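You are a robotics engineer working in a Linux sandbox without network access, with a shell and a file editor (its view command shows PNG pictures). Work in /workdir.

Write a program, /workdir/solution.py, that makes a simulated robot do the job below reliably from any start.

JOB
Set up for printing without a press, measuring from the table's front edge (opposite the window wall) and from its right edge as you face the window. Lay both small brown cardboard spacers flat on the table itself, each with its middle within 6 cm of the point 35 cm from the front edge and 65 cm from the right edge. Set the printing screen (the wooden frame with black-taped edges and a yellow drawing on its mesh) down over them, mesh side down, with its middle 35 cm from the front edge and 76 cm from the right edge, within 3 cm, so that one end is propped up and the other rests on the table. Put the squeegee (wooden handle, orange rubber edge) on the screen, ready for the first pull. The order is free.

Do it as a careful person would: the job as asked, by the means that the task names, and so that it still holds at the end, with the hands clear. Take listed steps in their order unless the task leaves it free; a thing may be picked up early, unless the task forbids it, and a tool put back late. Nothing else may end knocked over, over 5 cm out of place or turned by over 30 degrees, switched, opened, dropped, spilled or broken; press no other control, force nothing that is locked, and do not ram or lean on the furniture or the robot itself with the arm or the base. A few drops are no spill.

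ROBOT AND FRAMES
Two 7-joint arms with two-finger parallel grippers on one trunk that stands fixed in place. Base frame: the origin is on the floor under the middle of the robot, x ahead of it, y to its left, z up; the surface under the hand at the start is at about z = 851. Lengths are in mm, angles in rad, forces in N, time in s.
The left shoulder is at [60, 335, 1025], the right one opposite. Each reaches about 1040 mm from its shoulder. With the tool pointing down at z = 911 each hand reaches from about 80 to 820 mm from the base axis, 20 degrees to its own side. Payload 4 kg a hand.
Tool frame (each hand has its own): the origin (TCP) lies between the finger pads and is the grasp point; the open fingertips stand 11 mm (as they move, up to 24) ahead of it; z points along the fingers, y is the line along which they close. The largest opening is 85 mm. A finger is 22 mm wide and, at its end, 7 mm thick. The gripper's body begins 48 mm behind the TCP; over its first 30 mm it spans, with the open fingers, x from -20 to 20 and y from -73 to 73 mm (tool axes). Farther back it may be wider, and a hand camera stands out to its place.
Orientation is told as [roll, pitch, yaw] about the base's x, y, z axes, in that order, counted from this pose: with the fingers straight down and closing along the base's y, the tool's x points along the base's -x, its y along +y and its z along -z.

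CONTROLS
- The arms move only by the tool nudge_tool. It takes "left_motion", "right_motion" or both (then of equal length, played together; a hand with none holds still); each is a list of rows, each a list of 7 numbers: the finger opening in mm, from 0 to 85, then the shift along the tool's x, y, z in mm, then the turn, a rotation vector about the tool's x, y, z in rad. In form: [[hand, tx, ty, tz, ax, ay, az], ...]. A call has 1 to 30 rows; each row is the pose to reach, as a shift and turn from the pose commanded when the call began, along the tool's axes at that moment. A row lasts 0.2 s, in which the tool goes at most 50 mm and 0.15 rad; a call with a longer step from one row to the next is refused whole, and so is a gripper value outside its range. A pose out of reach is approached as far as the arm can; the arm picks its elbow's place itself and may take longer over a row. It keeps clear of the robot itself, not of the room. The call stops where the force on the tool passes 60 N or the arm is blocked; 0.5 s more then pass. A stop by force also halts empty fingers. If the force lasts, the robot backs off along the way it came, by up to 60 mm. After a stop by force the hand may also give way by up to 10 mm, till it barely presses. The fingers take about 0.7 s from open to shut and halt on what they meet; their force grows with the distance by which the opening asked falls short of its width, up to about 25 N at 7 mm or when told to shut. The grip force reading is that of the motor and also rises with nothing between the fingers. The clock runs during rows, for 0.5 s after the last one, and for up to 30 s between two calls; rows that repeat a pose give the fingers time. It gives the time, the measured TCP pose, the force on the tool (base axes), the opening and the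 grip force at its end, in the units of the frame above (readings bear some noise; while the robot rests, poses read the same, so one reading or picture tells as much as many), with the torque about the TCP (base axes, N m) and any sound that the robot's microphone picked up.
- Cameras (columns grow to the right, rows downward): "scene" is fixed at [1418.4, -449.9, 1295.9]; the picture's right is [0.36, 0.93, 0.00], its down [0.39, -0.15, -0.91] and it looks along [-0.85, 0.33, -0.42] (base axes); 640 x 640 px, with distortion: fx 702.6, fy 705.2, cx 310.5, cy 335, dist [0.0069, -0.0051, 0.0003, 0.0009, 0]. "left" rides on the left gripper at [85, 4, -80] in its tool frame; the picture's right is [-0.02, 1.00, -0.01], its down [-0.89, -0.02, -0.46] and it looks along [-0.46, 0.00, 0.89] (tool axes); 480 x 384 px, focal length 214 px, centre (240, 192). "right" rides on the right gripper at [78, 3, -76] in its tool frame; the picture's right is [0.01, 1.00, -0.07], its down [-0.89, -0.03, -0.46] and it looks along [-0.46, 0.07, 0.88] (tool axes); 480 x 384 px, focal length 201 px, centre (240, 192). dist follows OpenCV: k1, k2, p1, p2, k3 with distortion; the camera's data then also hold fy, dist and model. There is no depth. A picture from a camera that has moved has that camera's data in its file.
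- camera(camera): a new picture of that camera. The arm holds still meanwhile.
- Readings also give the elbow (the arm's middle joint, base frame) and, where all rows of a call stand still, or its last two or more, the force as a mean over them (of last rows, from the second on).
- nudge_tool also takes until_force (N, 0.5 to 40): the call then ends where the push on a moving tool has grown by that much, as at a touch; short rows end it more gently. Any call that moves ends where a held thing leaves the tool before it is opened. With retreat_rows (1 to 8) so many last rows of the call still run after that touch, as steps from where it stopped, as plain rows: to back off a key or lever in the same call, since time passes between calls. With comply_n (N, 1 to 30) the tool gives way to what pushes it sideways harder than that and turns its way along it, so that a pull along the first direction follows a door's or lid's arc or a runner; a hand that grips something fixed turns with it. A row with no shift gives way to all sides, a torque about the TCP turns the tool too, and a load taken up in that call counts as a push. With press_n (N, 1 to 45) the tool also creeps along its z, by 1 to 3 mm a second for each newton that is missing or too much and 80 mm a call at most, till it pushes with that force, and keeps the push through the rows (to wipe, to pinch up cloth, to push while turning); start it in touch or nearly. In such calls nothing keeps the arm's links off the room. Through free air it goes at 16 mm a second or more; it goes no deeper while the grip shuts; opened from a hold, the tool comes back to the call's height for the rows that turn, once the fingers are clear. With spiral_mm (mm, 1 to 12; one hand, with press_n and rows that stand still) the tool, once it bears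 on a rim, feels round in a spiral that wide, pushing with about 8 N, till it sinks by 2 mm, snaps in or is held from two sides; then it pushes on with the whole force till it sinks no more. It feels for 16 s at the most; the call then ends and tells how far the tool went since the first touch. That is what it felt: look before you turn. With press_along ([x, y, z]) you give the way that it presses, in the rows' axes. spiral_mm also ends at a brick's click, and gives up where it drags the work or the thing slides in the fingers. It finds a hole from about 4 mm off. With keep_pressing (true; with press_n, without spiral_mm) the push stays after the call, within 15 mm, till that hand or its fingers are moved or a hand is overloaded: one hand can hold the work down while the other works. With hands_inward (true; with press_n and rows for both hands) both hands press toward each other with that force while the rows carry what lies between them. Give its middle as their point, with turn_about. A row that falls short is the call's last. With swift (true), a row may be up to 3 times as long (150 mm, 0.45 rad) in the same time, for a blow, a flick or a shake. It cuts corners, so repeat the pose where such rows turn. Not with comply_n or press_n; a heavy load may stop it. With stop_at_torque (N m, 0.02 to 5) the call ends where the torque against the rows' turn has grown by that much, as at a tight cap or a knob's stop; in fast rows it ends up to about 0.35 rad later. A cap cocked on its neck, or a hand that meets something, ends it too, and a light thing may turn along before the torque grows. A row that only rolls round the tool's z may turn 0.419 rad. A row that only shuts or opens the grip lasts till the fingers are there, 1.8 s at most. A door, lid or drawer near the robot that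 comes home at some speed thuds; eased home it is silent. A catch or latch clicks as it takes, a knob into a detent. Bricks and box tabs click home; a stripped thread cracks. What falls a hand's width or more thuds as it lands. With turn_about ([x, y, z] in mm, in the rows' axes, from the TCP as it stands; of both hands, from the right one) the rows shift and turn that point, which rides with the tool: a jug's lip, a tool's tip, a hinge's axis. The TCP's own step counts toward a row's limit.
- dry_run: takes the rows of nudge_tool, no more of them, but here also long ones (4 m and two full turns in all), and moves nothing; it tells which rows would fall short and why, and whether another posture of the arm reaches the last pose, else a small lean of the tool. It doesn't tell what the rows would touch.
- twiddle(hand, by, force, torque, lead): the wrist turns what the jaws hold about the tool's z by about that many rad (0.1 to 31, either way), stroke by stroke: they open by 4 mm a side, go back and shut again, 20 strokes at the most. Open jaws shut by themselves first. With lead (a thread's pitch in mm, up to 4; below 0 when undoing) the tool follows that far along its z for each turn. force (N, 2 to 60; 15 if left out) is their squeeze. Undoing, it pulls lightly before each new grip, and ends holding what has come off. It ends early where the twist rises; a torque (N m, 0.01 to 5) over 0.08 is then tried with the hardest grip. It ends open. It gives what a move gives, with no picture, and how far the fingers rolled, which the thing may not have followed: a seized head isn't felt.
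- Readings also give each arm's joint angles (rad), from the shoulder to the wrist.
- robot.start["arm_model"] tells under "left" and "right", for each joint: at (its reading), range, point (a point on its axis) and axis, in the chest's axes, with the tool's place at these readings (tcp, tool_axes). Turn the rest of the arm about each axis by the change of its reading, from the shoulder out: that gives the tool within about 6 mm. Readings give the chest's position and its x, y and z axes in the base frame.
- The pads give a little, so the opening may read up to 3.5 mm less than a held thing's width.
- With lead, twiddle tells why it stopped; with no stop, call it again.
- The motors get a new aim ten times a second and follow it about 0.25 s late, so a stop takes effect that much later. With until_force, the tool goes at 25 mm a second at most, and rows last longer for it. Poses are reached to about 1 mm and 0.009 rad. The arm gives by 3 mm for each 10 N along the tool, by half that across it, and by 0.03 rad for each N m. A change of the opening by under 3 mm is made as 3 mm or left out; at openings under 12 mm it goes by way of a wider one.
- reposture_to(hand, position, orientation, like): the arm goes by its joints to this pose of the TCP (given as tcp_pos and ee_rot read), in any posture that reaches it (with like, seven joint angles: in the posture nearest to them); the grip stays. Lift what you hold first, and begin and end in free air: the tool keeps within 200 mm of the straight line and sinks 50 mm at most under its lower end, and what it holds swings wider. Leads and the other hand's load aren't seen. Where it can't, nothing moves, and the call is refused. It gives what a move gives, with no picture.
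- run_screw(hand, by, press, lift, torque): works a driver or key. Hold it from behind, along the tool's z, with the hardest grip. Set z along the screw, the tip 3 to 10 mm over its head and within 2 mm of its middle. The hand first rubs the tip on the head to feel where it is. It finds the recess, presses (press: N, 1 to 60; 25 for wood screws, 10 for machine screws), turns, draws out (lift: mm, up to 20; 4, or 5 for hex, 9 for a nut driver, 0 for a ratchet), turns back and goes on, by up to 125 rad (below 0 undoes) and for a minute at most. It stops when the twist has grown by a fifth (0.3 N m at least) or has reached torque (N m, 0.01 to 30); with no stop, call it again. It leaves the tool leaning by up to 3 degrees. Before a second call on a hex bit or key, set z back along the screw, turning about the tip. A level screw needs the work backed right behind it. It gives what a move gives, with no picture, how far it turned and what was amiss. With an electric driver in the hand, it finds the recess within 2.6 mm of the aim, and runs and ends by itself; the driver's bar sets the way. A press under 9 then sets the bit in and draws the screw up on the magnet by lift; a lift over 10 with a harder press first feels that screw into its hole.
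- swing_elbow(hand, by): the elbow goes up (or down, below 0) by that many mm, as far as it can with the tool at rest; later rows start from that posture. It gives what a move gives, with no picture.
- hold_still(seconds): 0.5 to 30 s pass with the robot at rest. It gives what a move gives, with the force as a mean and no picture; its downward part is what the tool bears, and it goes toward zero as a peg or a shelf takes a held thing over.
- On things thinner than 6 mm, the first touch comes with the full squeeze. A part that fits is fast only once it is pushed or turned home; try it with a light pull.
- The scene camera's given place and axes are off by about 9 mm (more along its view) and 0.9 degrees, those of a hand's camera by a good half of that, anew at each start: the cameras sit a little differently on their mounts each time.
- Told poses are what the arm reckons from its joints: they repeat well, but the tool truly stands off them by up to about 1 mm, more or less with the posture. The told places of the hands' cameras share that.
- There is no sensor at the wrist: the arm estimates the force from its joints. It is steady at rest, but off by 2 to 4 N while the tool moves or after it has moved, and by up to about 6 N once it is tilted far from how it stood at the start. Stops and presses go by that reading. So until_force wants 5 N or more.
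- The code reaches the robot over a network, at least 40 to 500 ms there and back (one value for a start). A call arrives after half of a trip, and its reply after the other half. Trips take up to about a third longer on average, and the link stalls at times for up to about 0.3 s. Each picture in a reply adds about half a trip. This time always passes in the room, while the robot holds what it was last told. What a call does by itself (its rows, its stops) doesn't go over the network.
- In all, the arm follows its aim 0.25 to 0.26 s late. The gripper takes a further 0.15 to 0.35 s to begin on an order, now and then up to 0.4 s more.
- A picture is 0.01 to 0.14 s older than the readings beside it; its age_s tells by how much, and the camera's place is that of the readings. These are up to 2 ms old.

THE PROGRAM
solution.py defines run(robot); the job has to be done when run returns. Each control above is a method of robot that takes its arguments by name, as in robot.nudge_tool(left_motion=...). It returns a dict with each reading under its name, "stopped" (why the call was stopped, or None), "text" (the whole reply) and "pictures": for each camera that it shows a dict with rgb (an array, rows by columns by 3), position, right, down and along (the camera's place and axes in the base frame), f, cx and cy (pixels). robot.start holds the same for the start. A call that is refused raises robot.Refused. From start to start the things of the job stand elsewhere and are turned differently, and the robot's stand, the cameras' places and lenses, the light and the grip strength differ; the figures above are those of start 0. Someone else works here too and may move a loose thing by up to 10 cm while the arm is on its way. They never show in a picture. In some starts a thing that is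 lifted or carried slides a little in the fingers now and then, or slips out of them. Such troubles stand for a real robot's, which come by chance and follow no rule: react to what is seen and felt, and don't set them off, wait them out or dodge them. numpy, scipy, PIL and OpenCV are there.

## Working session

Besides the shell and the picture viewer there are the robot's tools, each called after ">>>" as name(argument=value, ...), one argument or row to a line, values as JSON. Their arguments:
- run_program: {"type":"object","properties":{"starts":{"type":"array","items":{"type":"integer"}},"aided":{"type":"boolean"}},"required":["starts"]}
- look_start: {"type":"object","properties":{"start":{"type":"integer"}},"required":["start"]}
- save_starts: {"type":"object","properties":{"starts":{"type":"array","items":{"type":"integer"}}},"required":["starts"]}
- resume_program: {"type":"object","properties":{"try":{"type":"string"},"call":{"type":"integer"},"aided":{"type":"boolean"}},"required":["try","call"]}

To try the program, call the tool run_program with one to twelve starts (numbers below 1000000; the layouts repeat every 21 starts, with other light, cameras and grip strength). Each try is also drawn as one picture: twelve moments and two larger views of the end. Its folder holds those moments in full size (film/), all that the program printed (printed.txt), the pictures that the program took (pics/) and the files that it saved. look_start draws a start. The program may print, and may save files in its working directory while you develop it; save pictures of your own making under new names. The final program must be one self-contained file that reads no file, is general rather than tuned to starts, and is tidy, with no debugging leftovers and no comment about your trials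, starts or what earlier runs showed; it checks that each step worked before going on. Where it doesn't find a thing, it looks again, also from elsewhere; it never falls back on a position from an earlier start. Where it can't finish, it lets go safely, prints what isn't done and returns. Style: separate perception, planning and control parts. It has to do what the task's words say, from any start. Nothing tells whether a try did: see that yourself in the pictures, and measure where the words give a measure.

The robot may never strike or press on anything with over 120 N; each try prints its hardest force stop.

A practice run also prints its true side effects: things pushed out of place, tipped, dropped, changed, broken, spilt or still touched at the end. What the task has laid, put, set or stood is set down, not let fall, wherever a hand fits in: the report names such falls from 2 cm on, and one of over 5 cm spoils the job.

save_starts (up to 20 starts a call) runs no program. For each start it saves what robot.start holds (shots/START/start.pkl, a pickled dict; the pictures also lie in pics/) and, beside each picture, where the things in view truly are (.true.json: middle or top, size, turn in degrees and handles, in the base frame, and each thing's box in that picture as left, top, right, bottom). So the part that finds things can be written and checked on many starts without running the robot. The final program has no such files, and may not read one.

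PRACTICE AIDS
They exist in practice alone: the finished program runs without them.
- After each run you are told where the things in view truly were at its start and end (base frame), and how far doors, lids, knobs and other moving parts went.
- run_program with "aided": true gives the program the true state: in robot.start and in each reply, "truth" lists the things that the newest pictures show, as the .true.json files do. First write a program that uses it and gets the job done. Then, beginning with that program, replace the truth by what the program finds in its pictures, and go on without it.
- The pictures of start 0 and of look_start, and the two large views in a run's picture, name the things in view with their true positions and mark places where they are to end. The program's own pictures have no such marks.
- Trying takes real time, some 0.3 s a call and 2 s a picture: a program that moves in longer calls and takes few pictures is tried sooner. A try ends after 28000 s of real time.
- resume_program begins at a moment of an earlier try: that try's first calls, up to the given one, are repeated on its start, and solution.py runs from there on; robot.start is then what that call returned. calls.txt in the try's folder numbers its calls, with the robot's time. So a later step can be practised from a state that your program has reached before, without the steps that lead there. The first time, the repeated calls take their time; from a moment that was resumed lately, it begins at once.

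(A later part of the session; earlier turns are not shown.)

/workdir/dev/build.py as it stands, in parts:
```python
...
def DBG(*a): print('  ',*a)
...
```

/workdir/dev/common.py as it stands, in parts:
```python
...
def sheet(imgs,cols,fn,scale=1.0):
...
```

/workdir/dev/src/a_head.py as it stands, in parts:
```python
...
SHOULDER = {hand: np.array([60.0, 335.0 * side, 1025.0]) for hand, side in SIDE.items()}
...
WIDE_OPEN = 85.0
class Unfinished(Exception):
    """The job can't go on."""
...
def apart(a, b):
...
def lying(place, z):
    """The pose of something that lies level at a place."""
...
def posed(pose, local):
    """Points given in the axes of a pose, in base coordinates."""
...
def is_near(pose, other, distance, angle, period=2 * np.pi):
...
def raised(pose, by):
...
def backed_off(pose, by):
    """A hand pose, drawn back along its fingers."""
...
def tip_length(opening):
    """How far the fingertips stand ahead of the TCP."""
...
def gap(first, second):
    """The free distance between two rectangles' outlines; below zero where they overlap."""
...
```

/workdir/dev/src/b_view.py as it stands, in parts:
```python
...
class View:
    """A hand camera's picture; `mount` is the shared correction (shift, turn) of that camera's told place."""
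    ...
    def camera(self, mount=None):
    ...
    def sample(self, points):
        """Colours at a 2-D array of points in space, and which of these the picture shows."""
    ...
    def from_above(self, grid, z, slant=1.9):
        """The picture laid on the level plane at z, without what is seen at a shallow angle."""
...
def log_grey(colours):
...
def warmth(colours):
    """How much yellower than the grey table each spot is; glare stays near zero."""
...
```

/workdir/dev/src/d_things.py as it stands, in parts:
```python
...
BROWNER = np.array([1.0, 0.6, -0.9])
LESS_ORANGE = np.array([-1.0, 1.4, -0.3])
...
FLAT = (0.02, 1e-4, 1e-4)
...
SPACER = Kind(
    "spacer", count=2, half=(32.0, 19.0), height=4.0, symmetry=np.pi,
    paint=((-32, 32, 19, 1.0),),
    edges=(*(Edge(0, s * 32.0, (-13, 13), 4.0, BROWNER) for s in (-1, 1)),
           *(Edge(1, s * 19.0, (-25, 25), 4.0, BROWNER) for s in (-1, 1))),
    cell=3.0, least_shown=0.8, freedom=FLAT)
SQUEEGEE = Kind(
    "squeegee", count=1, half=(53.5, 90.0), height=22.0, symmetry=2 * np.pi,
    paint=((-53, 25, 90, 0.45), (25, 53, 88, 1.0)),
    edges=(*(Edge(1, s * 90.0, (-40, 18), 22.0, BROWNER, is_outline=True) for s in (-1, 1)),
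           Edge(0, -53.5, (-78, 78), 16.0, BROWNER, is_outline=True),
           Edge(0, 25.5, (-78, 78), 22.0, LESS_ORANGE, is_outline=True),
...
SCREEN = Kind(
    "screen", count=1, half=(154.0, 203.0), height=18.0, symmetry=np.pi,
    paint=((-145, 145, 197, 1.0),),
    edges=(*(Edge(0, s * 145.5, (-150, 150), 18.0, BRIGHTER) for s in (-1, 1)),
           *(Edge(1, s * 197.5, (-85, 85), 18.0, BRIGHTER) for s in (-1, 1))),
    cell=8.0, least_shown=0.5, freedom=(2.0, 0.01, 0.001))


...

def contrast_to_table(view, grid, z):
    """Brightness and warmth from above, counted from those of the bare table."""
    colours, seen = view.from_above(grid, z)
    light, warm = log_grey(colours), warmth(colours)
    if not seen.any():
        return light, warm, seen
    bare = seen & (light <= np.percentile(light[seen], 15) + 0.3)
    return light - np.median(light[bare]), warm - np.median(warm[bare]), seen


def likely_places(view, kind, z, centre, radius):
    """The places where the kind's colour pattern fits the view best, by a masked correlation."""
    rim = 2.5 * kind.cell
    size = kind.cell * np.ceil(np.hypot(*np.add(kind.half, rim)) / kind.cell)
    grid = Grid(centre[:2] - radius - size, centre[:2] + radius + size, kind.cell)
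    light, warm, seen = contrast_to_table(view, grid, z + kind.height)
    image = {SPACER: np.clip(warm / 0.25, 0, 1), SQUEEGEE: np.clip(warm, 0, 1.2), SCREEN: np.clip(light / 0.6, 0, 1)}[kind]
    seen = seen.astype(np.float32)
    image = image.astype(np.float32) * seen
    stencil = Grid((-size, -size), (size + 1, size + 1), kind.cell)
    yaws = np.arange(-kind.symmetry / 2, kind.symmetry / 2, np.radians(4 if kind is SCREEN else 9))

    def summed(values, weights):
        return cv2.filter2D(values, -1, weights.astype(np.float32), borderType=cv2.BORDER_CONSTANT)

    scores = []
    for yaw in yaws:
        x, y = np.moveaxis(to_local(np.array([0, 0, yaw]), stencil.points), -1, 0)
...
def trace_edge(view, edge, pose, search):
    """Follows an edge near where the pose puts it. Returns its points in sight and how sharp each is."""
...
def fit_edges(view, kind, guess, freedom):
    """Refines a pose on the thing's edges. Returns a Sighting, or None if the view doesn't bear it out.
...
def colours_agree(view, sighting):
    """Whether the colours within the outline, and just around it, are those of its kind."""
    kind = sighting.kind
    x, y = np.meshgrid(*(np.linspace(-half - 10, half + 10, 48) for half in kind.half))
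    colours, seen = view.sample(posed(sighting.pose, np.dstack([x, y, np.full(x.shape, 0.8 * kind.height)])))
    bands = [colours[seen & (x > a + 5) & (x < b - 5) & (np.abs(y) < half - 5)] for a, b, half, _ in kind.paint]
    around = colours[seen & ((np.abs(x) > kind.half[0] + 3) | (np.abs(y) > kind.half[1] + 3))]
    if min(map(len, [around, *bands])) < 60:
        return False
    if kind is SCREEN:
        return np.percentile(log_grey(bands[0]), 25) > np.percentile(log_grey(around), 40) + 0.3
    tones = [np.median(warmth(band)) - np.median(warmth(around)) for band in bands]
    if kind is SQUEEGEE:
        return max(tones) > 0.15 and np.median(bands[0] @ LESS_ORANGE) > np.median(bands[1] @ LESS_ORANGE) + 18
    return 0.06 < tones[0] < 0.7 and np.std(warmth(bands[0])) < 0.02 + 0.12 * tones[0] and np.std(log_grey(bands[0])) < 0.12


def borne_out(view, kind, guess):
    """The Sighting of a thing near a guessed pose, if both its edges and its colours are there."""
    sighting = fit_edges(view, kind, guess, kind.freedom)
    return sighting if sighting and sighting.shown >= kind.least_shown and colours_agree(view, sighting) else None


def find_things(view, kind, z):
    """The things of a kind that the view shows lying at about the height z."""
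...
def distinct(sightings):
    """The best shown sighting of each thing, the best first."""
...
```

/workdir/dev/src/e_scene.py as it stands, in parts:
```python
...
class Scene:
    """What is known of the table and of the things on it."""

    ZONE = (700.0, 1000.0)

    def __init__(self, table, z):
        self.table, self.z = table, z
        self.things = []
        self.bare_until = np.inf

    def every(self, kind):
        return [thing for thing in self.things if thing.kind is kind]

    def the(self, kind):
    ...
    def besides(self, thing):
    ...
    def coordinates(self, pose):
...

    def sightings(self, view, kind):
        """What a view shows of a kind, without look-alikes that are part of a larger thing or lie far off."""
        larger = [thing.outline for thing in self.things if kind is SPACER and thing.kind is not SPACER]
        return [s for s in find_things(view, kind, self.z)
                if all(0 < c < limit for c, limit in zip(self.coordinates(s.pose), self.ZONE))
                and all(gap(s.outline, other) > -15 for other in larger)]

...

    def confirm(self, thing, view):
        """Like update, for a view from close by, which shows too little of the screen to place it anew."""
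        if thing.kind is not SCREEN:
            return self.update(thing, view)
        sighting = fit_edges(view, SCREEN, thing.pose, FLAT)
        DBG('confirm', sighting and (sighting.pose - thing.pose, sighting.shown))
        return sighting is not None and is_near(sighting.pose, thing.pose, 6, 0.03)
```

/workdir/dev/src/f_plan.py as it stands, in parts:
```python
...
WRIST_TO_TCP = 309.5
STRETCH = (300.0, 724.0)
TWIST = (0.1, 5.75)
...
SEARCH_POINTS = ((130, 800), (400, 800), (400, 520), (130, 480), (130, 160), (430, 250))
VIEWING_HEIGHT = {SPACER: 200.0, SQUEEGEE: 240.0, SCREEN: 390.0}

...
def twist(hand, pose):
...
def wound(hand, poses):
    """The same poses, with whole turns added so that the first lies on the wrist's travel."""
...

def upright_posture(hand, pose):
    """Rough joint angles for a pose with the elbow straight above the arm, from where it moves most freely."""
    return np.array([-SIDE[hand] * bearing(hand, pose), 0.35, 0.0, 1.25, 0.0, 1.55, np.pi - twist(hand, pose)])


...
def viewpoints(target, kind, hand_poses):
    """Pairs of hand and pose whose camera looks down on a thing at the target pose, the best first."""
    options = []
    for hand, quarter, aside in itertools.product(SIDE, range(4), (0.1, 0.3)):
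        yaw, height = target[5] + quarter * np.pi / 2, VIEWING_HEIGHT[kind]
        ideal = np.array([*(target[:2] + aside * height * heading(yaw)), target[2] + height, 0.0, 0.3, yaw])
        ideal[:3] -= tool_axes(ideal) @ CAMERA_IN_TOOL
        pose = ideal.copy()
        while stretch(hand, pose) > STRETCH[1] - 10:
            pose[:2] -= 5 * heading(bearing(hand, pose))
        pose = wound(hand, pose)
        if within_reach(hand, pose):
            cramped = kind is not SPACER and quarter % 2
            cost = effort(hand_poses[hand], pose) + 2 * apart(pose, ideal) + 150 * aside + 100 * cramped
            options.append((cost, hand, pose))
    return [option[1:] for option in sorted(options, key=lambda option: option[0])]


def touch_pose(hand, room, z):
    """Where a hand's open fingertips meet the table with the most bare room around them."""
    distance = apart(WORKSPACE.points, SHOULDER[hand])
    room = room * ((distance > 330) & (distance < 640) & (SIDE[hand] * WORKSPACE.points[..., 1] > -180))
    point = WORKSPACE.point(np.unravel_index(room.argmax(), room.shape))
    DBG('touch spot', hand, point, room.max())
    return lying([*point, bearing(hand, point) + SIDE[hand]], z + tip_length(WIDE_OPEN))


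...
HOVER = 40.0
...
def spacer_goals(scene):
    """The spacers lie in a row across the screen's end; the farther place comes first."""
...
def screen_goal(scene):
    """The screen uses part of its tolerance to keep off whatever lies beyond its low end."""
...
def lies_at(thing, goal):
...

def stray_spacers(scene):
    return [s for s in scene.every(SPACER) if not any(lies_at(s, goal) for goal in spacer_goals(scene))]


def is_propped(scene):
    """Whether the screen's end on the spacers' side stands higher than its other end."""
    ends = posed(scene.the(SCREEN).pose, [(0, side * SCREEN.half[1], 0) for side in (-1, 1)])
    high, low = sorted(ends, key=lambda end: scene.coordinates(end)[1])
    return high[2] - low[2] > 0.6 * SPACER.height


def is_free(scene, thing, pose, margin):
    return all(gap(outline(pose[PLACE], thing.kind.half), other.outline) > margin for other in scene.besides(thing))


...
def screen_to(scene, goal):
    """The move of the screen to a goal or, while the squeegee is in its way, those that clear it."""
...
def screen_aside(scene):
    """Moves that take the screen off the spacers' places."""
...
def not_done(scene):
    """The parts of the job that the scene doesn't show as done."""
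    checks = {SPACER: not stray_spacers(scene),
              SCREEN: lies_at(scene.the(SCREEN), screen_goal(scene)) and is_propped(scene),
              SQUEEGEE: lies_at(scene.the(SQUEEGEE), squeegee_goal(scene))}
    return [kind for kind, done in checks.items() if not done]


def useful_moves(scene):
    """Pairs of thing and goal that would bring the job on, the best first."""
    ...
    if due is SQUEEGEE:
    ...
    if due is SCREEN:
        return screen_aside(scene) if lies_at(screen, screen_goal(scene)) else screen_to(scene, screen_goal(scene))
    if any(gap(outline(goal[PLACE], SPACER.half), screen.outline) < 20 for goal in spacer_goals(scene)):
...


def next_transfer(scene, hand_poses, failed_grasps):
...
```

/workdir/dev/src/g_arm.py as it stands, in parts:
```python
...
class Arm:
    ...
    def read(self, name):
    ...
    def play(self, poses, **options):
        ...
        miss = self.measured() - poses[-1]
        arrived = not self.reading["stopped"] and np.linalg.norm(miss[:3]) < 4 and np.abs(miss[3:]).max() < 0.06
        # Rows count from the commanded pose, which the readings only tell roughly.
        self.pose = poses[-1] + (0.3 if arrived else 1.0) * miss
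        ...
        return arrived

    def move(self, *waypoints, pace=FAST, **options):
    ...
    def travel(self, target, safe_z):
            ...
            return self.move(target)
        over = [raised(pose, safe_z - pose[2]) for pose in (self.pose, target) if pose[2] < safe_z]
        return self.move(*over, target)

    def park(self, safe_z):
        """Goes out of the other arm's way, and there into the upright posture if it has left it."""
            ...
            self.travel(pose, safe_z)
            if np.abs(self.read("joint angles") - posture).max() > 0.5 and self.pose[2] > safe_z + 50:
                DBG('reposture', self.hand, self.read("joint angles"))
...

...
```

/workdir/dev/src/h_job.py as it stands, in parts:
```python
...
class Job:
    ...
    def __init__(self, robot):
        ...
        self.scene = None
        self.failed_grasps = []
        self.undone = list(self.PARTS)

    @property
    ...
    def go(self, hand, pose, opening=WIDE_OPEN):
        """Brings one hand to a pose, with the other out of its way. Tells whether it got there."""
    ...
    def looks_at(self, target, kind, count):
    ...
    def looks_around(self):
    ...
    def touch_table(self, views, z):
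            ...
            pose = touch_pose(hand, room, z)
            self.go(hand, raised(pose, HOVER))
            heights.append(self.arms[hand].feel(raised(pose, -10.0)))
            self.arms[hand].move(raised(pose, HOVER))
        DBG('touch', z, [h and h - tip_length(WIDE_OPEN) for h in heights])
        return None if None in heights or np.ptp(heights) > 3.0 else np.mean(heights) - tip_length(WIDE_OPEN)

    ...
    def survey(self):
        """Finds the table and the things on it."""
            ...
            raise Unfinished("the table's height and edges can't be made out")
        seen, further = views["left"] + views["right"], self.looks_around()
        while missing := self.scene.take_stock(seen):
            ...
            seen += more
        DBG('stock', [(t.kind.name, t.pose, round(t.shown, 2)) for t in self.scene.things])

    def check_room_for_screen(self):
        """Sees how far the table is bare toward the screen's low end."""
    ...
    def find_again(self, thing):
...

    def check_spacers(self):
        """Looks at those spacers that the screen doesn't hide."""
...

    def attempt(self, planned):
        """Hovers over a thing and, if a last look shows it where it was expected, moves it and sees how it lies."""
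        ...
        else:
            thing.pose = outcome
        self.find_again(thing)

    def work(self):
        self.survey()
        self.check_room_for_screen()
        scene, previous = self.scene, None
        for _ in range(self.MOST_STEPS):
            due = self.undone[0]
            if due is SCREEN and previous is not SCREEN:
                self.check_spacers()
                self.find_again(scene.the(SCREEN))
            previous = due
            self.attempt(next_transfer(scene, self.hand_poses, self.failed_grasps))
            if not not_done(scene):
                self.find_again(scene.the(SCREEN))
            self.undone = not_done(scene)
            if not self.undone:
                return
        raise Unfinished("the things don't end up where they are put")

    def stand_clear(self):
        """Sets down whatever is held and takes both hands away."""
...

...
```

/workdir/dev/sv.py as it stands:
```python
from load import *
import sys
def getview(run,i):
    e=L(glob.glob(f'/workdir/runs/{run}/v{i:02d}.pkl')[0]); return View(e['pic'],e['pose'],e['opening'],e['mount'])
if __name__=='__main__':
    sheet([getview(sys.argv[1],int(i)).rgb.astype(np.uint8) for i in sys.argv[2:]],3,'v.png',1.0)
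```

View /workdir/dev/v.png

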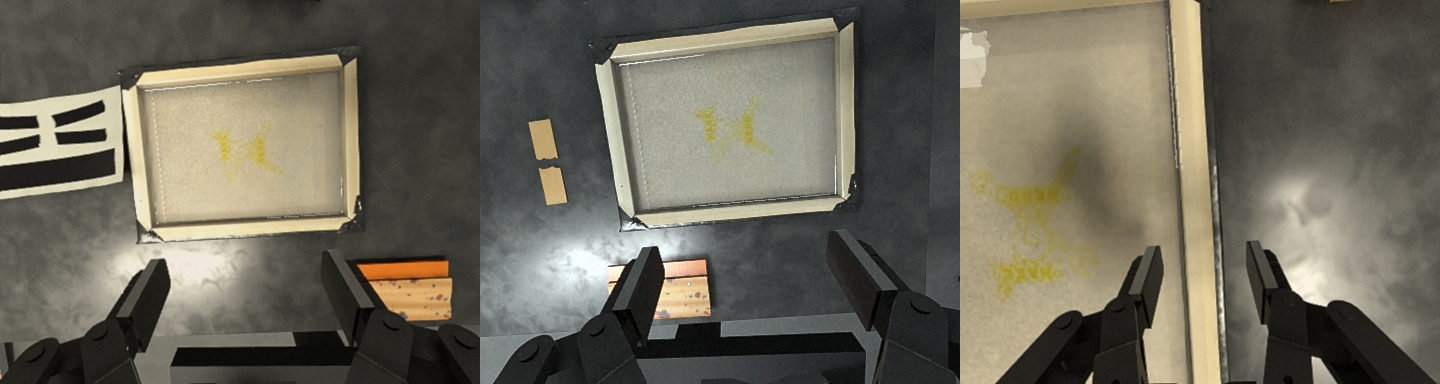

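```bash
cd /workdir/dev; cat > t_sp.py <<'E'
from sv import *
np.set_printoptions(suppress=True,precision=2,linewidth=220)
C=[('012_start17',15,854,(566,120,-113)),('012_start17',16,854,(566,120,-113)),('012_start17',23,854,(566,120,-113)),('012_start18',21,853,(456,111,-91)),('012_start18',22,853,(456,111,-91)),('012_start18',24,853,(456,111,-91)),('012_start18',5,853,(456,111,-91)),('012_start18',6,853,(456,111,-91)),('012_start17',29,854,(712,54,-96))]
ims=[]
for run,i,z,(x,y,a) in C:
    v=getview(run,i); ims.append(v.rgb.astype(np.uint8)); g=lying([x,y,np.radians(a+90)],z); eye=v.camera()[0]
    lp=likely_places(v,SPACER,z,eye,np.clip(1.4*(eye[2]-z),230,420)); s=fit_edges(v,SPACER,g,FLAT)
    print(run,i,'likely',[round(apart(p,g)) for p in lp],'fit',s and (s.pose-g,s.shown),s and colours_agree(v,s))
    kind=SPACER; X,Y=np.meshgrid(*(np.linspace(-h-10,h+10,48) for h in kind.half)); col,seen=v.sample(posed(g,np.dstack([X,Y,X*0+3])))
    band=col[seen&(abs(X)<27)&(abs(Y)<14)]; ar=col[seen&((abs(X)>35)|(abs(Y)>22))]
    print('    in',np.median(band,0),'out',np.median(ar,0),'tone',np.median(warmth(band))-np.median(warmth(ar)),'sd',np.std(warmth(band)),np.std(log_grey(band)),[np.median(trace_edge(v,e,g,4)[1]).round(1) for e in SPACER.edges])
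sheet(ims,3,'v.png',1.0)
E
python t_sp.py
```

```text
012_start17 15 likely [102, 6] fit (array([ 1.02, -0.48,  0.  ,  0.  ,  0.  ,  0.01]), np.float64(0.921875)) False
    in [222.27 229.03 179.68] out [141.07 135.01 114.11] tone 0.054376274 sd 0.04189087 0.017011669 [np.float64(7.0), np.float64(21.9), np.float64(15.5), np.float64(2.9)]
012_start17 16 likely [102, 2] fit (array([ 0.36, -0.28,  0.  , -0.  , -0.  ,  0.01]), np.float64(1.0)) False
    in [228.56 228.59 154.96] out [126.76 121.61 104.73] tone 0.21046789 sd 0.052337915 0.021630995 [np.float64(22.0), np.float64(17.4), np.float64(21.4), np.float64(19.6)]
012_start17 23 likely [103] fit (array([ 0.22, -0.39,  0.  ,  0.  , -0.  ,  0.02]), np.float64(1.0)) False
    in [238.81 245.28 205.64] out [150.93 145.59 124.43] tone -0.010727093 sd 0.007864921 0.0061517353 [np.float64(14.3), np.float64(15.5), np.float64(15.8), np.float64(13.1)]
012_start18 21 likely [150, 2] fit (array([ 1.08, -0.22,  0.  ,  0.  , -0.  ,  0.  ]), np.float64(1.0)) False
    in [210.88 167.89 102.22] out [82.75 80.27 71.61] tone 0.45466 sd 0.013961388 0.2141884 [np.float64(22.3), np.float64(17.8), np.float64(27.5), np.float64(19.5)]
012_start18 22 likely [1, 154] fit (array([ 0.55,  0.27,  0.  ,  0.  , -0.  ,  0.  ]), np.float64(1.0)) False
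    in [226.77 181.4  112.68] out [70.81 68.88 61.89] tone 0.44437006 sd 0.013855238 0.13572623 [np.float64(18.2), np.float64(27.1), np.float64(28.4), np.float64(25.6)]
012_start18 24 likely [2, 151] fit (array([ 0.43,  0.21,  0.  , -0.  , -0.  , -0.  ]), np.float64(1.0)) False
    in [224.59 179.45 109.65] out [60.93 59.74 53.94] tone 0.46419305 sd 0.017601674 0.1549148 [np.float64(26.3), np.float64(13.1), np.float64(29.1), np.float64(29.3)]
012_start18 5 likely [11, 140] fit None None
    in [231.13 184.76 114.57] out [76.23 73.5  65.15] tone 0.44325316 sd 0.07644913 0.26706985 [np.float64(13.0), np.float64(21.5), np.float64(0.3), np.float64(0.4)]
012_start18 6 likely [7, 150] fit (array([ 6.01, -2.57, -0.  , -0.  ,  0.  , -0.  ]), np.float64(1.0)) True
    in [171.7  137.06  81.95] out [72.55 70.29 61.8 ] tone 0.45732147 sd 0.043036796 0.063173585 [np.float64(0.4), np.float64(3.2), np.float64(21.6), np.float64(17.3)]
012_start17 29 likely [188, 211] fit None None
    in [159.11 156.9  145.97] out [155.52 153.35 143.12] tone 0.03238696 sd 0.040380932 0.24727279 [np.float64(0.5), np.float64(0.4), np.float64(1.0), np.float64(0.3)]
```

View /workdir/dev/v.png

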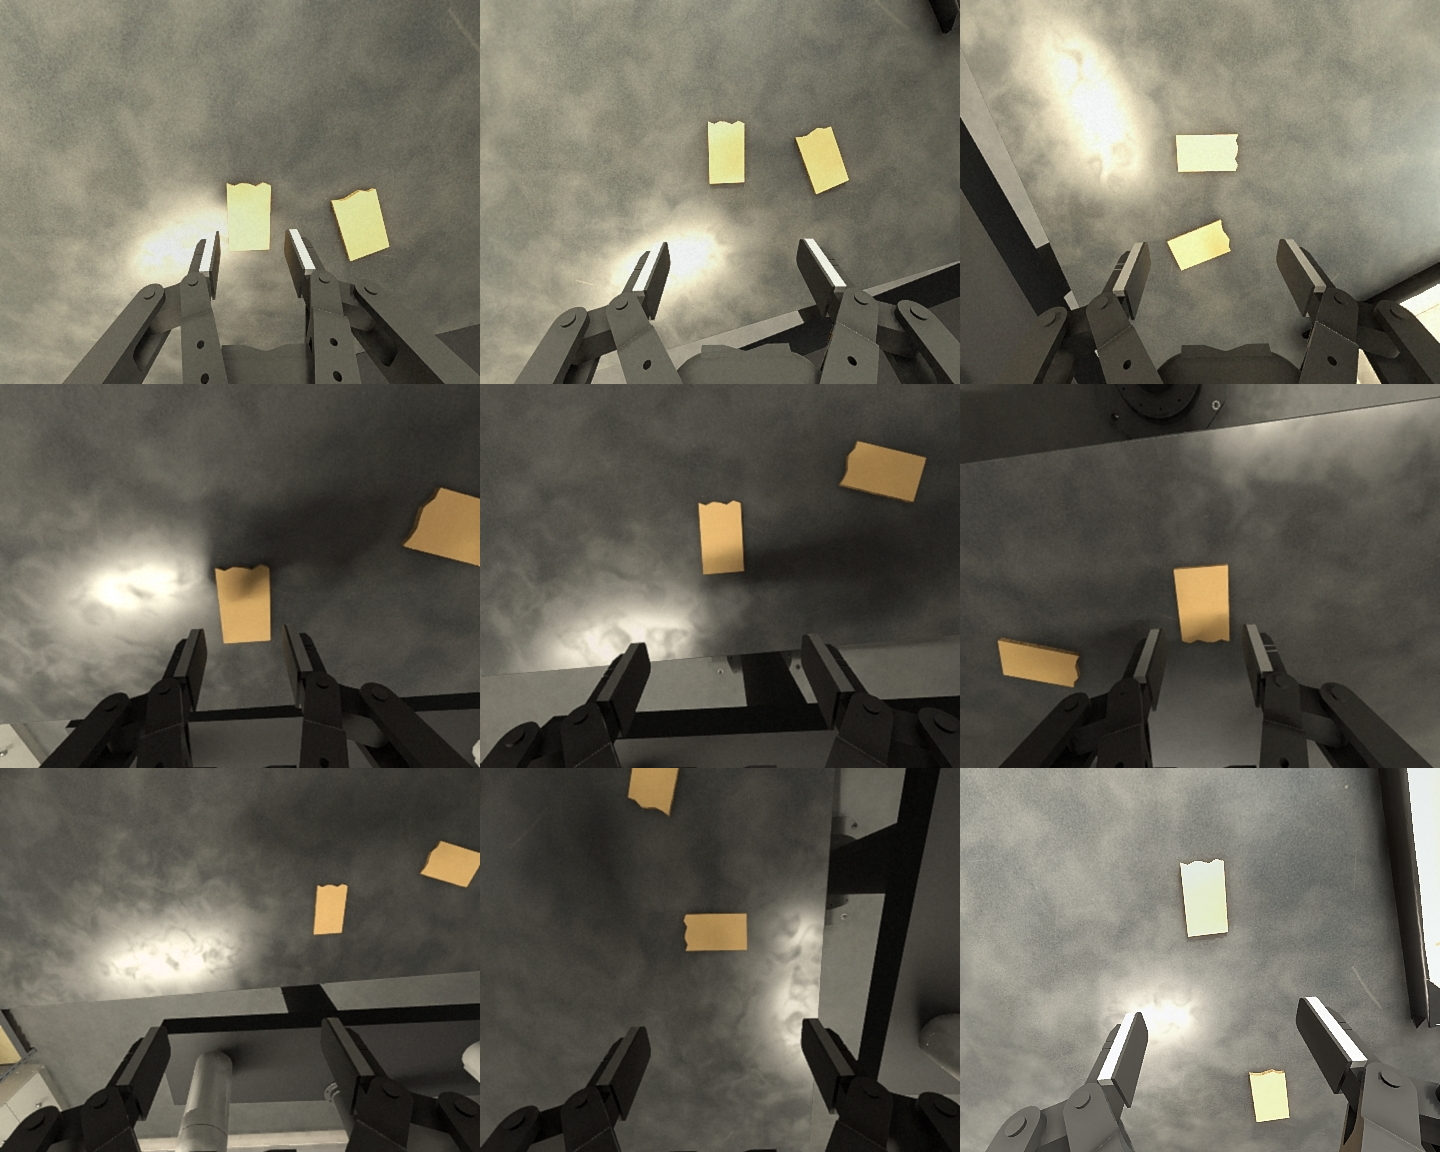

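```bash
cd /workdir/dev; python rep.py 012 | grep -v -E 'reposture|NOTHING|\] \[\] \[|early' | cut -c1-200; grep -n -E 'PLAN squeegee left' ../runs/012_start3/printed.txt | cut -c1-20; n=$(grep -n -E 'PLAN squeegee left' ../runs/012_start3/printed.txt | head -1 | cut -d: -f1); sed -n "$((n-22)),$((n+22))p" ../runs/012_start3/printed.txt | cut -c1-170 | grep -v -E 'take depth|free fit|width'
```

```text
== 012_start1 views 31 plans spL spL spL sqR scR sqL | Done: the screen is propped on both spacers, with the squeegee on it.
   moved    update spacer uv [205.6  872.53] by [21.46 91.36 -0.    0.    0.    0.01] z 0.0 [  0.     0.   -31.48] show
== 012_start2 views 34 plans spL spL sqR sqR scR sqL | Done: the screen is propped on both spacers, with the squeegee on it.
   moved    update squeegee uv [200.16 386.52] by [54.39  4.42 -3.82 -0.02 -0.03  0.  ] z 0.0 [ -0.     0.   147.25] sh
== 012_start3 views 100 plans spL spL sqR scR scL scR scL scR scL scR scL scR scL scR scL scR scL scR scL scR scL scL scR sqL sqL scL scR scL scR scL scR scL scR scL scR scL scR scL scR scL | Stopped:
== 012_start4 views 98 plans spL spL spL sqR scR scL scL scL scL scL scL scL scL scL scL scL scL scL scL scL scL scL scL scL scL scL scL scL scL scL scL scL scL scL scL scL scL scL scL scL | Stopped: 
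   moved    update spacer uv [168.7  614.33] by [19.48 88.52 -0.    0.    0.   -0.03] z -0.0 [  0.    -0.   -54.68] sho
   moved    update screen uv [349.96 334.04] by [ 0.15  4.04  0.    0.   -0.    0.  ] z 0.0 [ 0.   -0.   -2.48] shown 1
   depth    take depth [-0.41  0.41 16.42  0.    0.    0.  ]
== 012_start17 views 119 plans spL spL spL spL spR spL scR scL scR scL scR scL scR scL scR scL scR scL scR scL scR scL scR scL scR scL scR scL scR scL scR scL scR scL scR scL scR scL scR scL | Stopped
      miss right [686.71  64.66 958.1    0.     0.09  -2.36] [31.69 -4.06 -0.6   0.01 -0.47  1.96]  [-1.5, 0.5, 1.6] ['ar as the arm can: row 5 (row 5: joint 4 at its end (1 is at the shoulder); short
== 012_start18 views 105 plans spL spL spL spL spL spL spL spL spL sqR scR scR scL scL scR scR scL scR scL scR scL scR scL scR scL scR scL scR scL scR scL scR scL scR scL scR scL scR scL scR | Stopped
248:   PLAN squeegee
264:   PLAN squeegee
   update screen uv [349.35 741.71] by [ 0.02 -0.08 -0.2  -0.    0.   -0.  ] z 3.0 [-0.21  0.    5.58] shown 1.0
   PLAN screen left grasp [527.56 245.66 876.58   0.     0.35   1.67] release [ 569.02 -164.32  873.57   -0.      0.35    1.67] lift 23.0 to [350. 330.]
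   view 60 left [525.1  259.4  913.9    0.     0.36   1.67] t 839.1
   confirm (array([ 0.21,  0.02,  0.  , -0.  ,  0.  , -0.  ]), np.float64(0.0))
   set down [ 0.2   0.01 -1.27 -0.   -0.   -0.  ]
   reposture left [-0.164, 0.298, 0.543, 1.299, -0.148, 1.59, 2.026]
      -> [-0.538, 0.279, 0.003, 1.292, -0.003, 1.569, 1.883] [ 430.2  549.9 1120.    -0.     0.     1.8]
   view 61 right [ 618.   -159.8  1135.5     0.      0.3    -3.04] t 870.8
   update screen uv [349.42 331.89] by [-0.77  1.83 -0.    0.    0.    0.  ] z -0.0 [0.   0.   5.92] shown 0.98
   PLAN screen right grasp [ 568.56 -165.51  873.56    0.     -0.35   -4.61] release [528.45 243.21 876.37   0.    -0.35  -4.61] lift 26.0 to [350. 742.]
   view 62 right [ 570.5  -179.    910.6     0.     -0.35   -4.61] t 875.9
   confirm (array([0.03, 0.  , 0.  , 0.  , 0.  , 0.  ]), np.float64(0.0))
   set down [ 0.1   0.18 -1.33 -0.    0.    0.  ]
   view 63 left [ 575.9   249.   1138.1    -0.      0.29    3.24] t 908.4
   update screen uv [348.87 742.26] by [-1.15  0.15  0.12 -0.01  0.    0.01] z 2.9 [-0.34  0.    6.12] shown 1.0
   PLAN squeegee left grasp [440.23 -28.72 869.42   0.07   0.     1.66] release [658.13 342.46 873.42   0.07   0.     3.24] lift 36.1 to [348.87 812.26]
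   view 64 left [442.9  -28.4  908.6    0.07   0.     1.67] t 913.2
   update squeegee uv [ 80.72 478.86] by [-0.1  -0.16 -0.    0.   -0.   -0.  ] z -0.0 [   0.    -0.  -174.7] shown 0.82
   set down [ 0.03 -0.46  0.53  0.    0.    0.  ]
   view 65 left [652.1  405.1  989.5    0.     0.3    1.67] t 941.1
   update squeegee uv [348.93 811.17] by [ 0.17 -1.08 -0.61  0.   -0.02 -0.  ] z 3.4 [  0.03  -1.32 -84.35] shown 0.98
   view 66 left [ 574.3   248.2  1139.5     0.      0.3     3.25] t 945.0
   update screen uv [348.93 741.89] by [ 0.1  -0.36  0.03  0.   -0.   -0.  ] z 2.9 [-0.27  0.    6.09] shown 1.0
   view 67 left [ 574.3   248.3  1139.2     0.      0.3     3.25] t 946.6
   update screen uv [348.94 742.06] by [-0.01  0.16  0.26 -0.    0.   -0.  ] z 3.2 [-0.31  0.    6.08] shown 1.0
   PLAN squeegee left grasp [658.24 341.96 872.47   0.09   0.     3.24] release [439.28 -27.73 869.42   0.07   0.     1.67] lift 33.3 to [ 80. 480.]
   view 68 left [658.2  345.5  911.4    0.1    0.     3.24] t 949.6
   update squeegee uv [348.84 811.06] by [-0.08 -0.12 -0.    0.   -0.    0.  ] z 3.4 [  0.22  -1.35 -84.32] shown 0.89
   set down [ 0.71 -0.1   1.48  0.    0.   -0.  ]
```

```bash
cd /workdir/dev; n=$(grep -n -E 'take depth \[-0.41  0.41 16' ../runs/012_start4/printed.txt | head -1 | cut -d: -f1); sed -n "$((n-6)),$((n+9))p" ../runs/012_start4/printed.txt | cut -c1-190;  grep -h confirm ../runs/012_*/printed.txt | tr -d '(),[]' | sed 's/array//' | awk '{ if ($2=="None" || $2>2||$2<-2||$3>2||$3<-2) print}' | head -20; grep -c confirm ../runs/012_*/printed.txt; sed -n 15,40p ../runs/012_start2/printed.txt | cut -c1-200
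```

```text
   view 81 right [ 576.8  -164.3  1144.3     0.      0.3    -3.19] t 1108.6
   free fit 1.1 [0.37 0.  ]
   update screen uv [349.37 332.17] by [-0.53  2.19  0.    0.   -0.    0.  ] z 0.0 [ 0.   -0.   -2.41] shown 1.0
   PLAN screen left grasp [ 528.37 -160.48  879.8    -0.     -0.      1.53] release [548.09 249.5  882.6    0.     0.     1.52] lift 26.0 to [350. 742.]
   view 82 left [ 527.4  -160.4   917.8     0.     -0.      1.53] t 1116.7
   confirm (array([ 0.54, -0.02,  0.  , -0.  ,  0.  ,  0.  ]), np.float64(0.0))
   take depth [-0.41  0.41 16.42  0.    0.    0.  ]
   view 83 right [ 576.4  -162.3  1144.8    -0.      0.3    -3.18] t 1130.5
   free fit 0.9 [0.33 0.  ]
   update screen uv [349.29 332.09] by [-0.08 -0.07 -0.    0.    0.   -0.  ] z 0.0 [ 0.   -0.   -2.42] shown 1.0
   PLAN screen left grasp [ 528.3  -160.54  879.8     0.      0.      4.67] release [548.09 249.5  882.6    0.     0.     4.67] lift 26.0 to [350. 742.]
   view 84 left [ 527.4  -161.2   919.3     0.      0.01    4.67] t 1140.2
   confirm (array([ 0.57, -0.02,  0.  , -0.  ,  0.  ,  0.  ]), np.float64(0.0))
   take depth [ 0.   -0.17  0.03  0.   -0.   -0.  ]
   width 28.8 22.7 [0.2, 1.4, 2.2]
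   miss left [548.09 249.5  880.6    0.     0.     4.67] [0.91 0.4  4.   0.01 0.   0.  ]  [-1.4, 1.8, 7.0] [] [0.433, 0.614, 0.431, 1.599, -0.291, 0.984, -1.436]
   confirm -2.93 -0.84  0.    0.    0.    0.03 np.float640.0
   confirm -3.01 -0.2   0.   -0.    0.    0.03 np.float640.0
   confirm -3.4  -0.25  0.   -0.    0.    0.02 np.float640.0
   confirm -3.69 -0.26  0.   -0.    0.    0.02 np.float640.0
   confirm -3.01 -0.2   0.   -0.    0.    0.02 np.float640.0
   confirm -3.04 -0.23  0.   -0.    0.    0.03 np.float640.0
   confirm -2.83 -0.18  0.   -0.    0.    0.03 np.float640.0
   confirm -2.7  -0.2   0.   -0.    0.    0.02 np.float640.0
   confirm -3.24 -0.23  0.   -0.    0.    0.03 np.float640.0
   confirm -3.99 -0.3   0.   -0.    0.    0.03 np.float640.0
   confirm  1.   -6.08  0.   -0.    0.   -0.   np.float640.0
../runs/012_start1/printed.txt:1
../runs/012_start17/printed.txt:34
../runs/012_start18/printed.txt:30
../runs/012_start2/printed.txt:1
../runs/012_start3/printed.txt:35
../runs/012_start4/printed.txt:36
   view 10 right [ 640.  -299.6 1141.1    0.     0.2   -2.4] t 46.2
   view 11 right [ 430.1  -330.4  1070.7     0.      0.01   -3.14] t 48.6
   view 12 right [ 419.8  -149.9   990.9     0.      0.09   -1.6 ] t 52.2
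   view 13 right [ 349.8 -100.6 1070.5    0.     0.2    0. ] t 55.9
   calib 1141 1131 0.31 [ 1.5  3.8 -8.2] [-0.26 -0.31  0.41] 857.4
   calib 747 683 0.55 [-1.9 -0.8  0.7] [-0.17 -0.42 -0.58] 857.2
   touch spot right [ 562. -134.] 107.5174404457249
   touch spot left [656. 292.] 153.88307249337075
   touch 857.2747141136354 [np.float64(856.7), np.float64(856.8000000000001)]
   calib 1142 1128 0.33 [ 1.4  3.5 -7.7] [-0.27 -0.31  0.41] 856.8
   calib 743 678 0.56 [-2.  -0.9  1.1] [-0.17 -0.41 -0.57] 856.8
   rough table 0.38 0.34
   edges [(91, 84), (36, 36)]
   table [ 319.49 -461.45    0.09] 856.7500000000001
   view 14 left [ 286.9   339.6  1148.2    -0.      0.3     3.23] t 113.2
   view 15 left [ 555.9   362.2  1148.3    -0.      0.3     3.23] t 115.6
   view 16 left [ 579.     82.5  1149.6     0.      0.3     3.22] t 118.1
   stock [('screen', array([804.21, -88.97, 856.76,   0.  ,  -0.  ,   0.31]), np.float64(0.5)), ('squeegee', array([430.43, -63.22, 860.57,   0.02,   0.03,   2.57]), np.float64(0.8)), ('spacer', array
   view 17 left [ 491.1   521.1  1146.9     0.      0.3     3.23] t 146.1
   bare until 939.0
   PLAN spacer left grasp [424.34 118.73 880.15   0.     0.     1.97] release [649.72 220.29 880.15   0.     0.     3.23] lift 9.0 to [389. 650.]
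   view 18 left [423.7  118.1  920.2    0.    -0.     1.97] t 149.9
   update spacer uv [155.63 568.05] by [ 0.14 -0.63  0.    0.    0.   -0.  ] z 0.0 [  0.     0.   -67.23] shown 0.97
   take depth [-0.19 -0.47 -0.42  0.   -0.   -0.  ]
   width 37.8 17.6 [0.3, 0.8, 3.1]
   set down [-0.04  0.12 -1.48  0.    0.    0.  ]
```

```bash
cd /workdir/dev
python - <<'E'
def sub(p,*pairs):
    s=open(p).read()
    for a,b in pairs:
        if isinstance(a,tuple): a=s[s.index(a[0]):s.index(a[1],s.index(a[0]))]
        assert s.count(a)==1,(p,a,s.count(a)); s=s.replace(a,b)
    open(p,'w').write(s)
open('ed.py','w').write('''def sub(p,*pairs):
    p='/workdir/dev/src/'+p; s=open(p).read()
    for a,b in pairs:
        if isinstance(a,tuple): a=s[s.index(a[0]):s.index(a[1],s.index(a[0])) if a[1] else None]
        assert s.count(a)==1,(p,a,s.count(a)); s=s.replace(a,b)
    open(p,'w').write(s)
''')
sub('src/d_things.py',
(('def contrast_to_table','def likely_places'),'''def log_brown(colours):
    """Higher on card than on the table, also where the picture is overexposed or the table glares."""
    return np.log(np.maximum(colours @ BROWNER, 0) + 10)


def contrast_to_table(view, kind, grid, z):
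    """From above, how much each spot stands out from the bare table in the way that a kind does."""
    colours, seen = view.from_above(grid, z + kind.height)
    measure, unit, most = {SPACER: (log_brown, 0.3, 5), SQUEEGEE: (warmth, 1.0, 1.2), SCREEN: (log_grey, 0.6, 1)}[kind]
    light, values = log_grey(colours), measure(colours)
    if seen.any():
        values -= np.median(values[seen & (light <= np.percentile(light[seen], 15) + 0.3)])
    return (np.clip(values / unit, 0, most) * seen).astype(np.float32), seen.astype(np.float32)


'''),
(('    light, warm, seen = contrast_to_table','    stencil ='),'''    image, seen = contrast_to_table(view, kind, grid, z)
'''),
(('    tones = [np.median','def borne_out'),'''    warmer = max(np.median(warmth(band)) for band in bands) - np.median(warmth(around))
    if kind is SQUEEGEE:
        return warmer > 0.15 and np.median(bands[0] @ LESS_ORANGE) > np.median(bands[1] @ LESS_ORANGE) + 18
    browner = np.median(log_brown(bands[0])) - np.median(log_brown(around))
    return -0.1 < warmer < 0.7 and browner + warmer > 0.15 and np.std(warmth(bands[0])) < 0.11


'''))
sub('src/e_scene.py',
('''        self.things = []
        self.bare_until = np.inf
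''','''        self.bare_until = np.inf
        self.candidates = []
        self.things = []
        self.doubted = set()
'''),
(('    def sightings(','    def confirm('),'''    def is_hidden(self, thing):
        return thing.kind is SPACER and gap(thing.outline, self.the(SCREEN).outline) < 15

    def is_plausible(self, sighting):
        """Rules out look-alikes that lie far off or are part of a larger thing."""
        larger = [thing for thing in self.things if sighting.kind is SPACER and thing.kind is not SPACER]
        return (all(0 < c < limit for c, limit in zip(self.coordinates(sighting.pose), self.ZONE))
                and all(gap(sighting.outline, thing.outline) > -15 for thing in larger))

    def take_stock(self, views):
        """Adds what further views show, and lists the things that are borne out best. Returns the missing kinds."""
        self.candidates += [s for view in views for kind in KINDS for s in find_things(view, kind, self.z)]
        self.things = []
        for kind in KINDS:
            seen = [s for s in self.candidates if s.kind is kind and self.is_plausible(s)]
            support = {s: sum(other.shown for other in seen if apart(other.pose, s.pose) < 15) for s in distinct(seen)}
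            self.things += sorted(support, key=support.get, reverse=True)[:kind.count]
        for thing in self.things:
            thing.pose = lying(thing.place, self.z)
        return [kind for kind in KINDS if len(self.every(kind)) < kind.count]

    def update(self, thing, view):
        """Takes a thing's pose from a view, also if it has been moved. Tells whether the view shows it."""
        sighting = borne_out(view, thing.kind, thing.pose)
        if not sighting or not is_near(sighting.pose, thing.pose, 10, 0.2):
            twins = [other for other in self.besides(thing) if other.kind is thing.kind]
            seen = [s for s in find_things(view, thing.kind, self.z)
                    if self.is_plausible(s) and all(apart(s.pose, twin.pose) > 20 for twin in twins)]
            sighting = min(seen, key=lambda s: apart(s.pose, thing.pose), default=None)
        if not sighting:
            return False
        DBG('free fit', round(sighting.pose[2] - self.z, 1), np.degrees(sighting.pose[3:5])) if thing.kind is not SPACER else None
        if all(gap(sighting.outline, other.outline) > 0 for other in self.besides(thing)):
            sighting = fit_edges(view, thing.kind, lying(sighting.place, self.z), FLAT) or sighting
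        DBG('update', thing.kind.name, 'uv', self.coordinates(sighting.pose), 'by', sighting.pose - thing.pose, 'z', round(sighting.pose[2] - self.z, 1), np.degrees(sighting.pose[3:]), 'shown', round(sighting.shown, 2))
        thing.pose = sighting.pose
        self.doubted.discard(thing)
        return True

'''),
('thing.pose, 6, 0.03)','thing.pose, 9, 0.05)'),('ZONE = (700.0, 1000.0)','ZONE = (700.0, 1050.0)'))
sub('src/d_things.py',('''freedom=(2.0, 0.01, 0.001))
''','''freedom=(4.0, 0.01, 0.001))
KINDS = (SCREEN, SQUEEGEE, SPACER)
'''))
sub('src/f_plan.py',
('def upright_posture(','''def drawn_in(hand, pose):
    """A pose shifted toward the shoulder by as much as the arm's length asks for."""
    wrist = backed_off(pose, WRIST_TO_TCP)[:3] - SHOULDER[hand]
    share = np.sqrt(STRETCH[1] ** 2 - wrist[2] ** 2) / np.linalg.norm(wrist[:2])
    return pose - np.append(max(1 - share, 0) * wrist[:2], np.zeros(4))


def upright_posture('''),
(('        pose = ideal.copy()','            cramped ='),'''        pose = wound(hand, drawn_in(hand, ideal))
        if TWIST[0] < twist(hand, pose) < TWIST[1] and apart(pose, SHOULDER[hand]) > 230:
'''),
('z + tip_length(WIDE_OPEN))','z + tip_length(TOUCH_OPENING))'),
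('VIEWING_HEIGHT = {','TOUCH_OPENING = 45.0\nVIEWING_HEIGHT = {'),
(('def stray_spacers','def is_free'),'''def stray_spacers(scene):
    return [spacer for spacer in scene.every(SPACER)
            if spacer in scene.doubted or not any(lies_at(spacer, goal) for goal in spacer_goals(scene))]


def is_propped(scene):
    """Whether the screen's middle stands as much above the table as it does with one end on the spacers."""
    return scene.the(SCREEN).pose[2] - scene.z > 0.45 * SPACER.height


'''),
(' and is_propped(scene),',','),
('screen_aside(scene) if lies_at(screen, screen_goal(scene)) else screen_to(scene, screen_goal(scene))','screen_to(scene, screen_goal(scene))'))
sub('src/g_arm.py',
(('        arrived = not self.reading','        # Rows count'),'''        cut_short = self.reading["stopped"] or "out of reach" in self.reading["text"]
        arrived = not cut_short and np.linalg.norm(miss[:3]) < 10 and np.abs(miss[3:]).max() < 0.08
'''),
(('        over = [raised','    def park('),'''        start, end = (raised(pose, max(safe_z - pose[2], 0)) for pose in (self.pose, target))
        return self.move(*(drawn_in(self.hand, pose) for pose in np.linspace(start, end, 6)), target)

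'''),
('.max() > 0.5 and','.max() > 0.8 and'))
sub('src/h_job.py',
('self.go(hand, raised(pose, HOVER))','self.go(hand, raised(pose, HOVER), TOUCH_OPENING)'),
('[h and h - tip_length(WIDE_OPEN)','[h and h - tip_length(TOUCH_OPENING)'),
('np.mean(heights) - tip_length(WIDE_OPEN)','np.mean(heights) - tip_length(TOUCH_OPENING)'),
(('        seen, further =',"        DBG('stock'"),'''        fresh, further = views["left"] + views["right"], self.looks_around()
        while missing := self.scene.take_stock(fresh):
            fresh = list(itertools.islice(further, 1))
            if not fresh:
                raise Unfinished(f"a {missing[0].name} can't be found")
'''),
(('    def check_spacers','    def attempt'),'''    def finds_screen_propped(self):
        """Whether the last look, or else one from another side, shows the screen propped."""
        screen = self.scene.the(SCREEN)
        return is_propped(self.scene) or any(self.scene.update(screen, view) and is_propped(self.scene)
                                             for view in self.looks_at(screen.pose, SCREEN, 4))

    def review(self, thing):
        """Looks at a thing that was handled and at its neighbours. A screen that lies flat puts the spacers in doubt."""
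        scene = self.scene
        self.find_again(thing)
        for other in scene.besides(thing):
            if (other in scene.doubted or gap(thing.outline, other.outline) < 30) and not scene.is_hidden(other):
                self.find_again(other)
        if thing.kind is SCREEN and lies_at(thing, screen_goal(scene)):
            self.flat_layings = 0 if self.finds_screen_propped() else self.flat_layings + 1
            if self.flat_layings == 1:
                scene.doubted.update(scene.every(SPACER))

'''),
('''            thing.pose = outcome
        self.find_again(thing)''','''            thing.pose = outcome
        self.review(thing)'''),
('''        self.failed_grasps = []
''','''        self.failed_grasps = []
        self.flat_layings = 0
'''),
(('    def work(','    def stand_clear'),'''    def work(self):
        self.survey()
        self.find_again(self.scene.the(SCREEN))
        self.check_room_for_screen()
        for _ in range(self.MOST_STEPS):
            self.undone = not_done(self.scene)
            if not self.undone:
                break
            self.attempt(next_transfer(self.scene, self.hand_poses, self.failed_grasps))
        else:
            raise Unfinished("the things don't end up where they are put")
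        if self.flat_layings:
            self.undone = [SCREEN]
            raise Unfinished("the screen seems to lie flat")

'''))
s=open('sv.py').read().replace("return View(e['pic'],e['pose'],e['opening'],e['mount'])","""m=e['mount']
    if not m.any(): m=[x for x in map(L,sorted(glob.glob(f'/workdir/runs/{run}/v??.pkl'))[14:22]) if x['hand']==e['hand']][0]['mount']
    return View(e['pic'],e['pose'],e['opening'],m)""")
open('sv.py','w').write(s)
E
python t_sp.py | grep likely; python build.py debug
```

```text
012_start17 15 likely [103, 1, 201, 125, 176, 52, 207, 154] fit (array([ 1.02, -0.48,  0.  ,  0.  ,  0.  ,  0.01]), np.float64(0.921875)) True
012_start17 16 likely [104, 1, 169, 263, 96, 156, 157, 196] fit (array([ 0.36, -0.28,  0.  , -0.  , -0.  ,  0.01]), np.float64(1.0)) True
012_start17 23 likely [103, 2, 84, 217, 187, 150, 222, 158] fit (array([ 0.22, -0.39,  0.  ,  0.  , -0.  ,  0.02]), np.float64(1.0)) True
012_start18 21 likely [153, 2, 82, 142, 100, 112, 179, 90] fit (array([ 1.08, -0.22,  0.  ,  0.  , -0.  ,  0.  ]), np.float64(1.0)) True
012_start18 22 likely [1, 154, 223, 161, 98, 110, 171, 145] fit (array([ 0.55,  0.27,  0.  ,  0.  , -0.  ,  0.  ]), np.float64(1.0)) True
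012_start18 24 likely [153, 2, 113, 179, 74, 117] fit (array([ 0.43,  0.21,  0.  , -0.  , -0.  , -0.  ]), np.float64(1.0)) True
012_start18 5 likely [2, 152, 315, 286, 260, 376, 491, 379] fit (array([ 0.89,  0.71,  0.  , -0.  ,  0.  ,  0.  ]), np.float64(1.0)) True
012_start18 6 likely [2, 153, 184, 170, 117, 272, 297, 264] fit (array([ 0.72,  0.43,  0.  ,  0.  , -0.  ,  0.  ]), np.float64(1.0)) True
012_start17 29 likely [194, 33, 204, 214, 208, 200, 207, 202] fit None None
1261 lines
```

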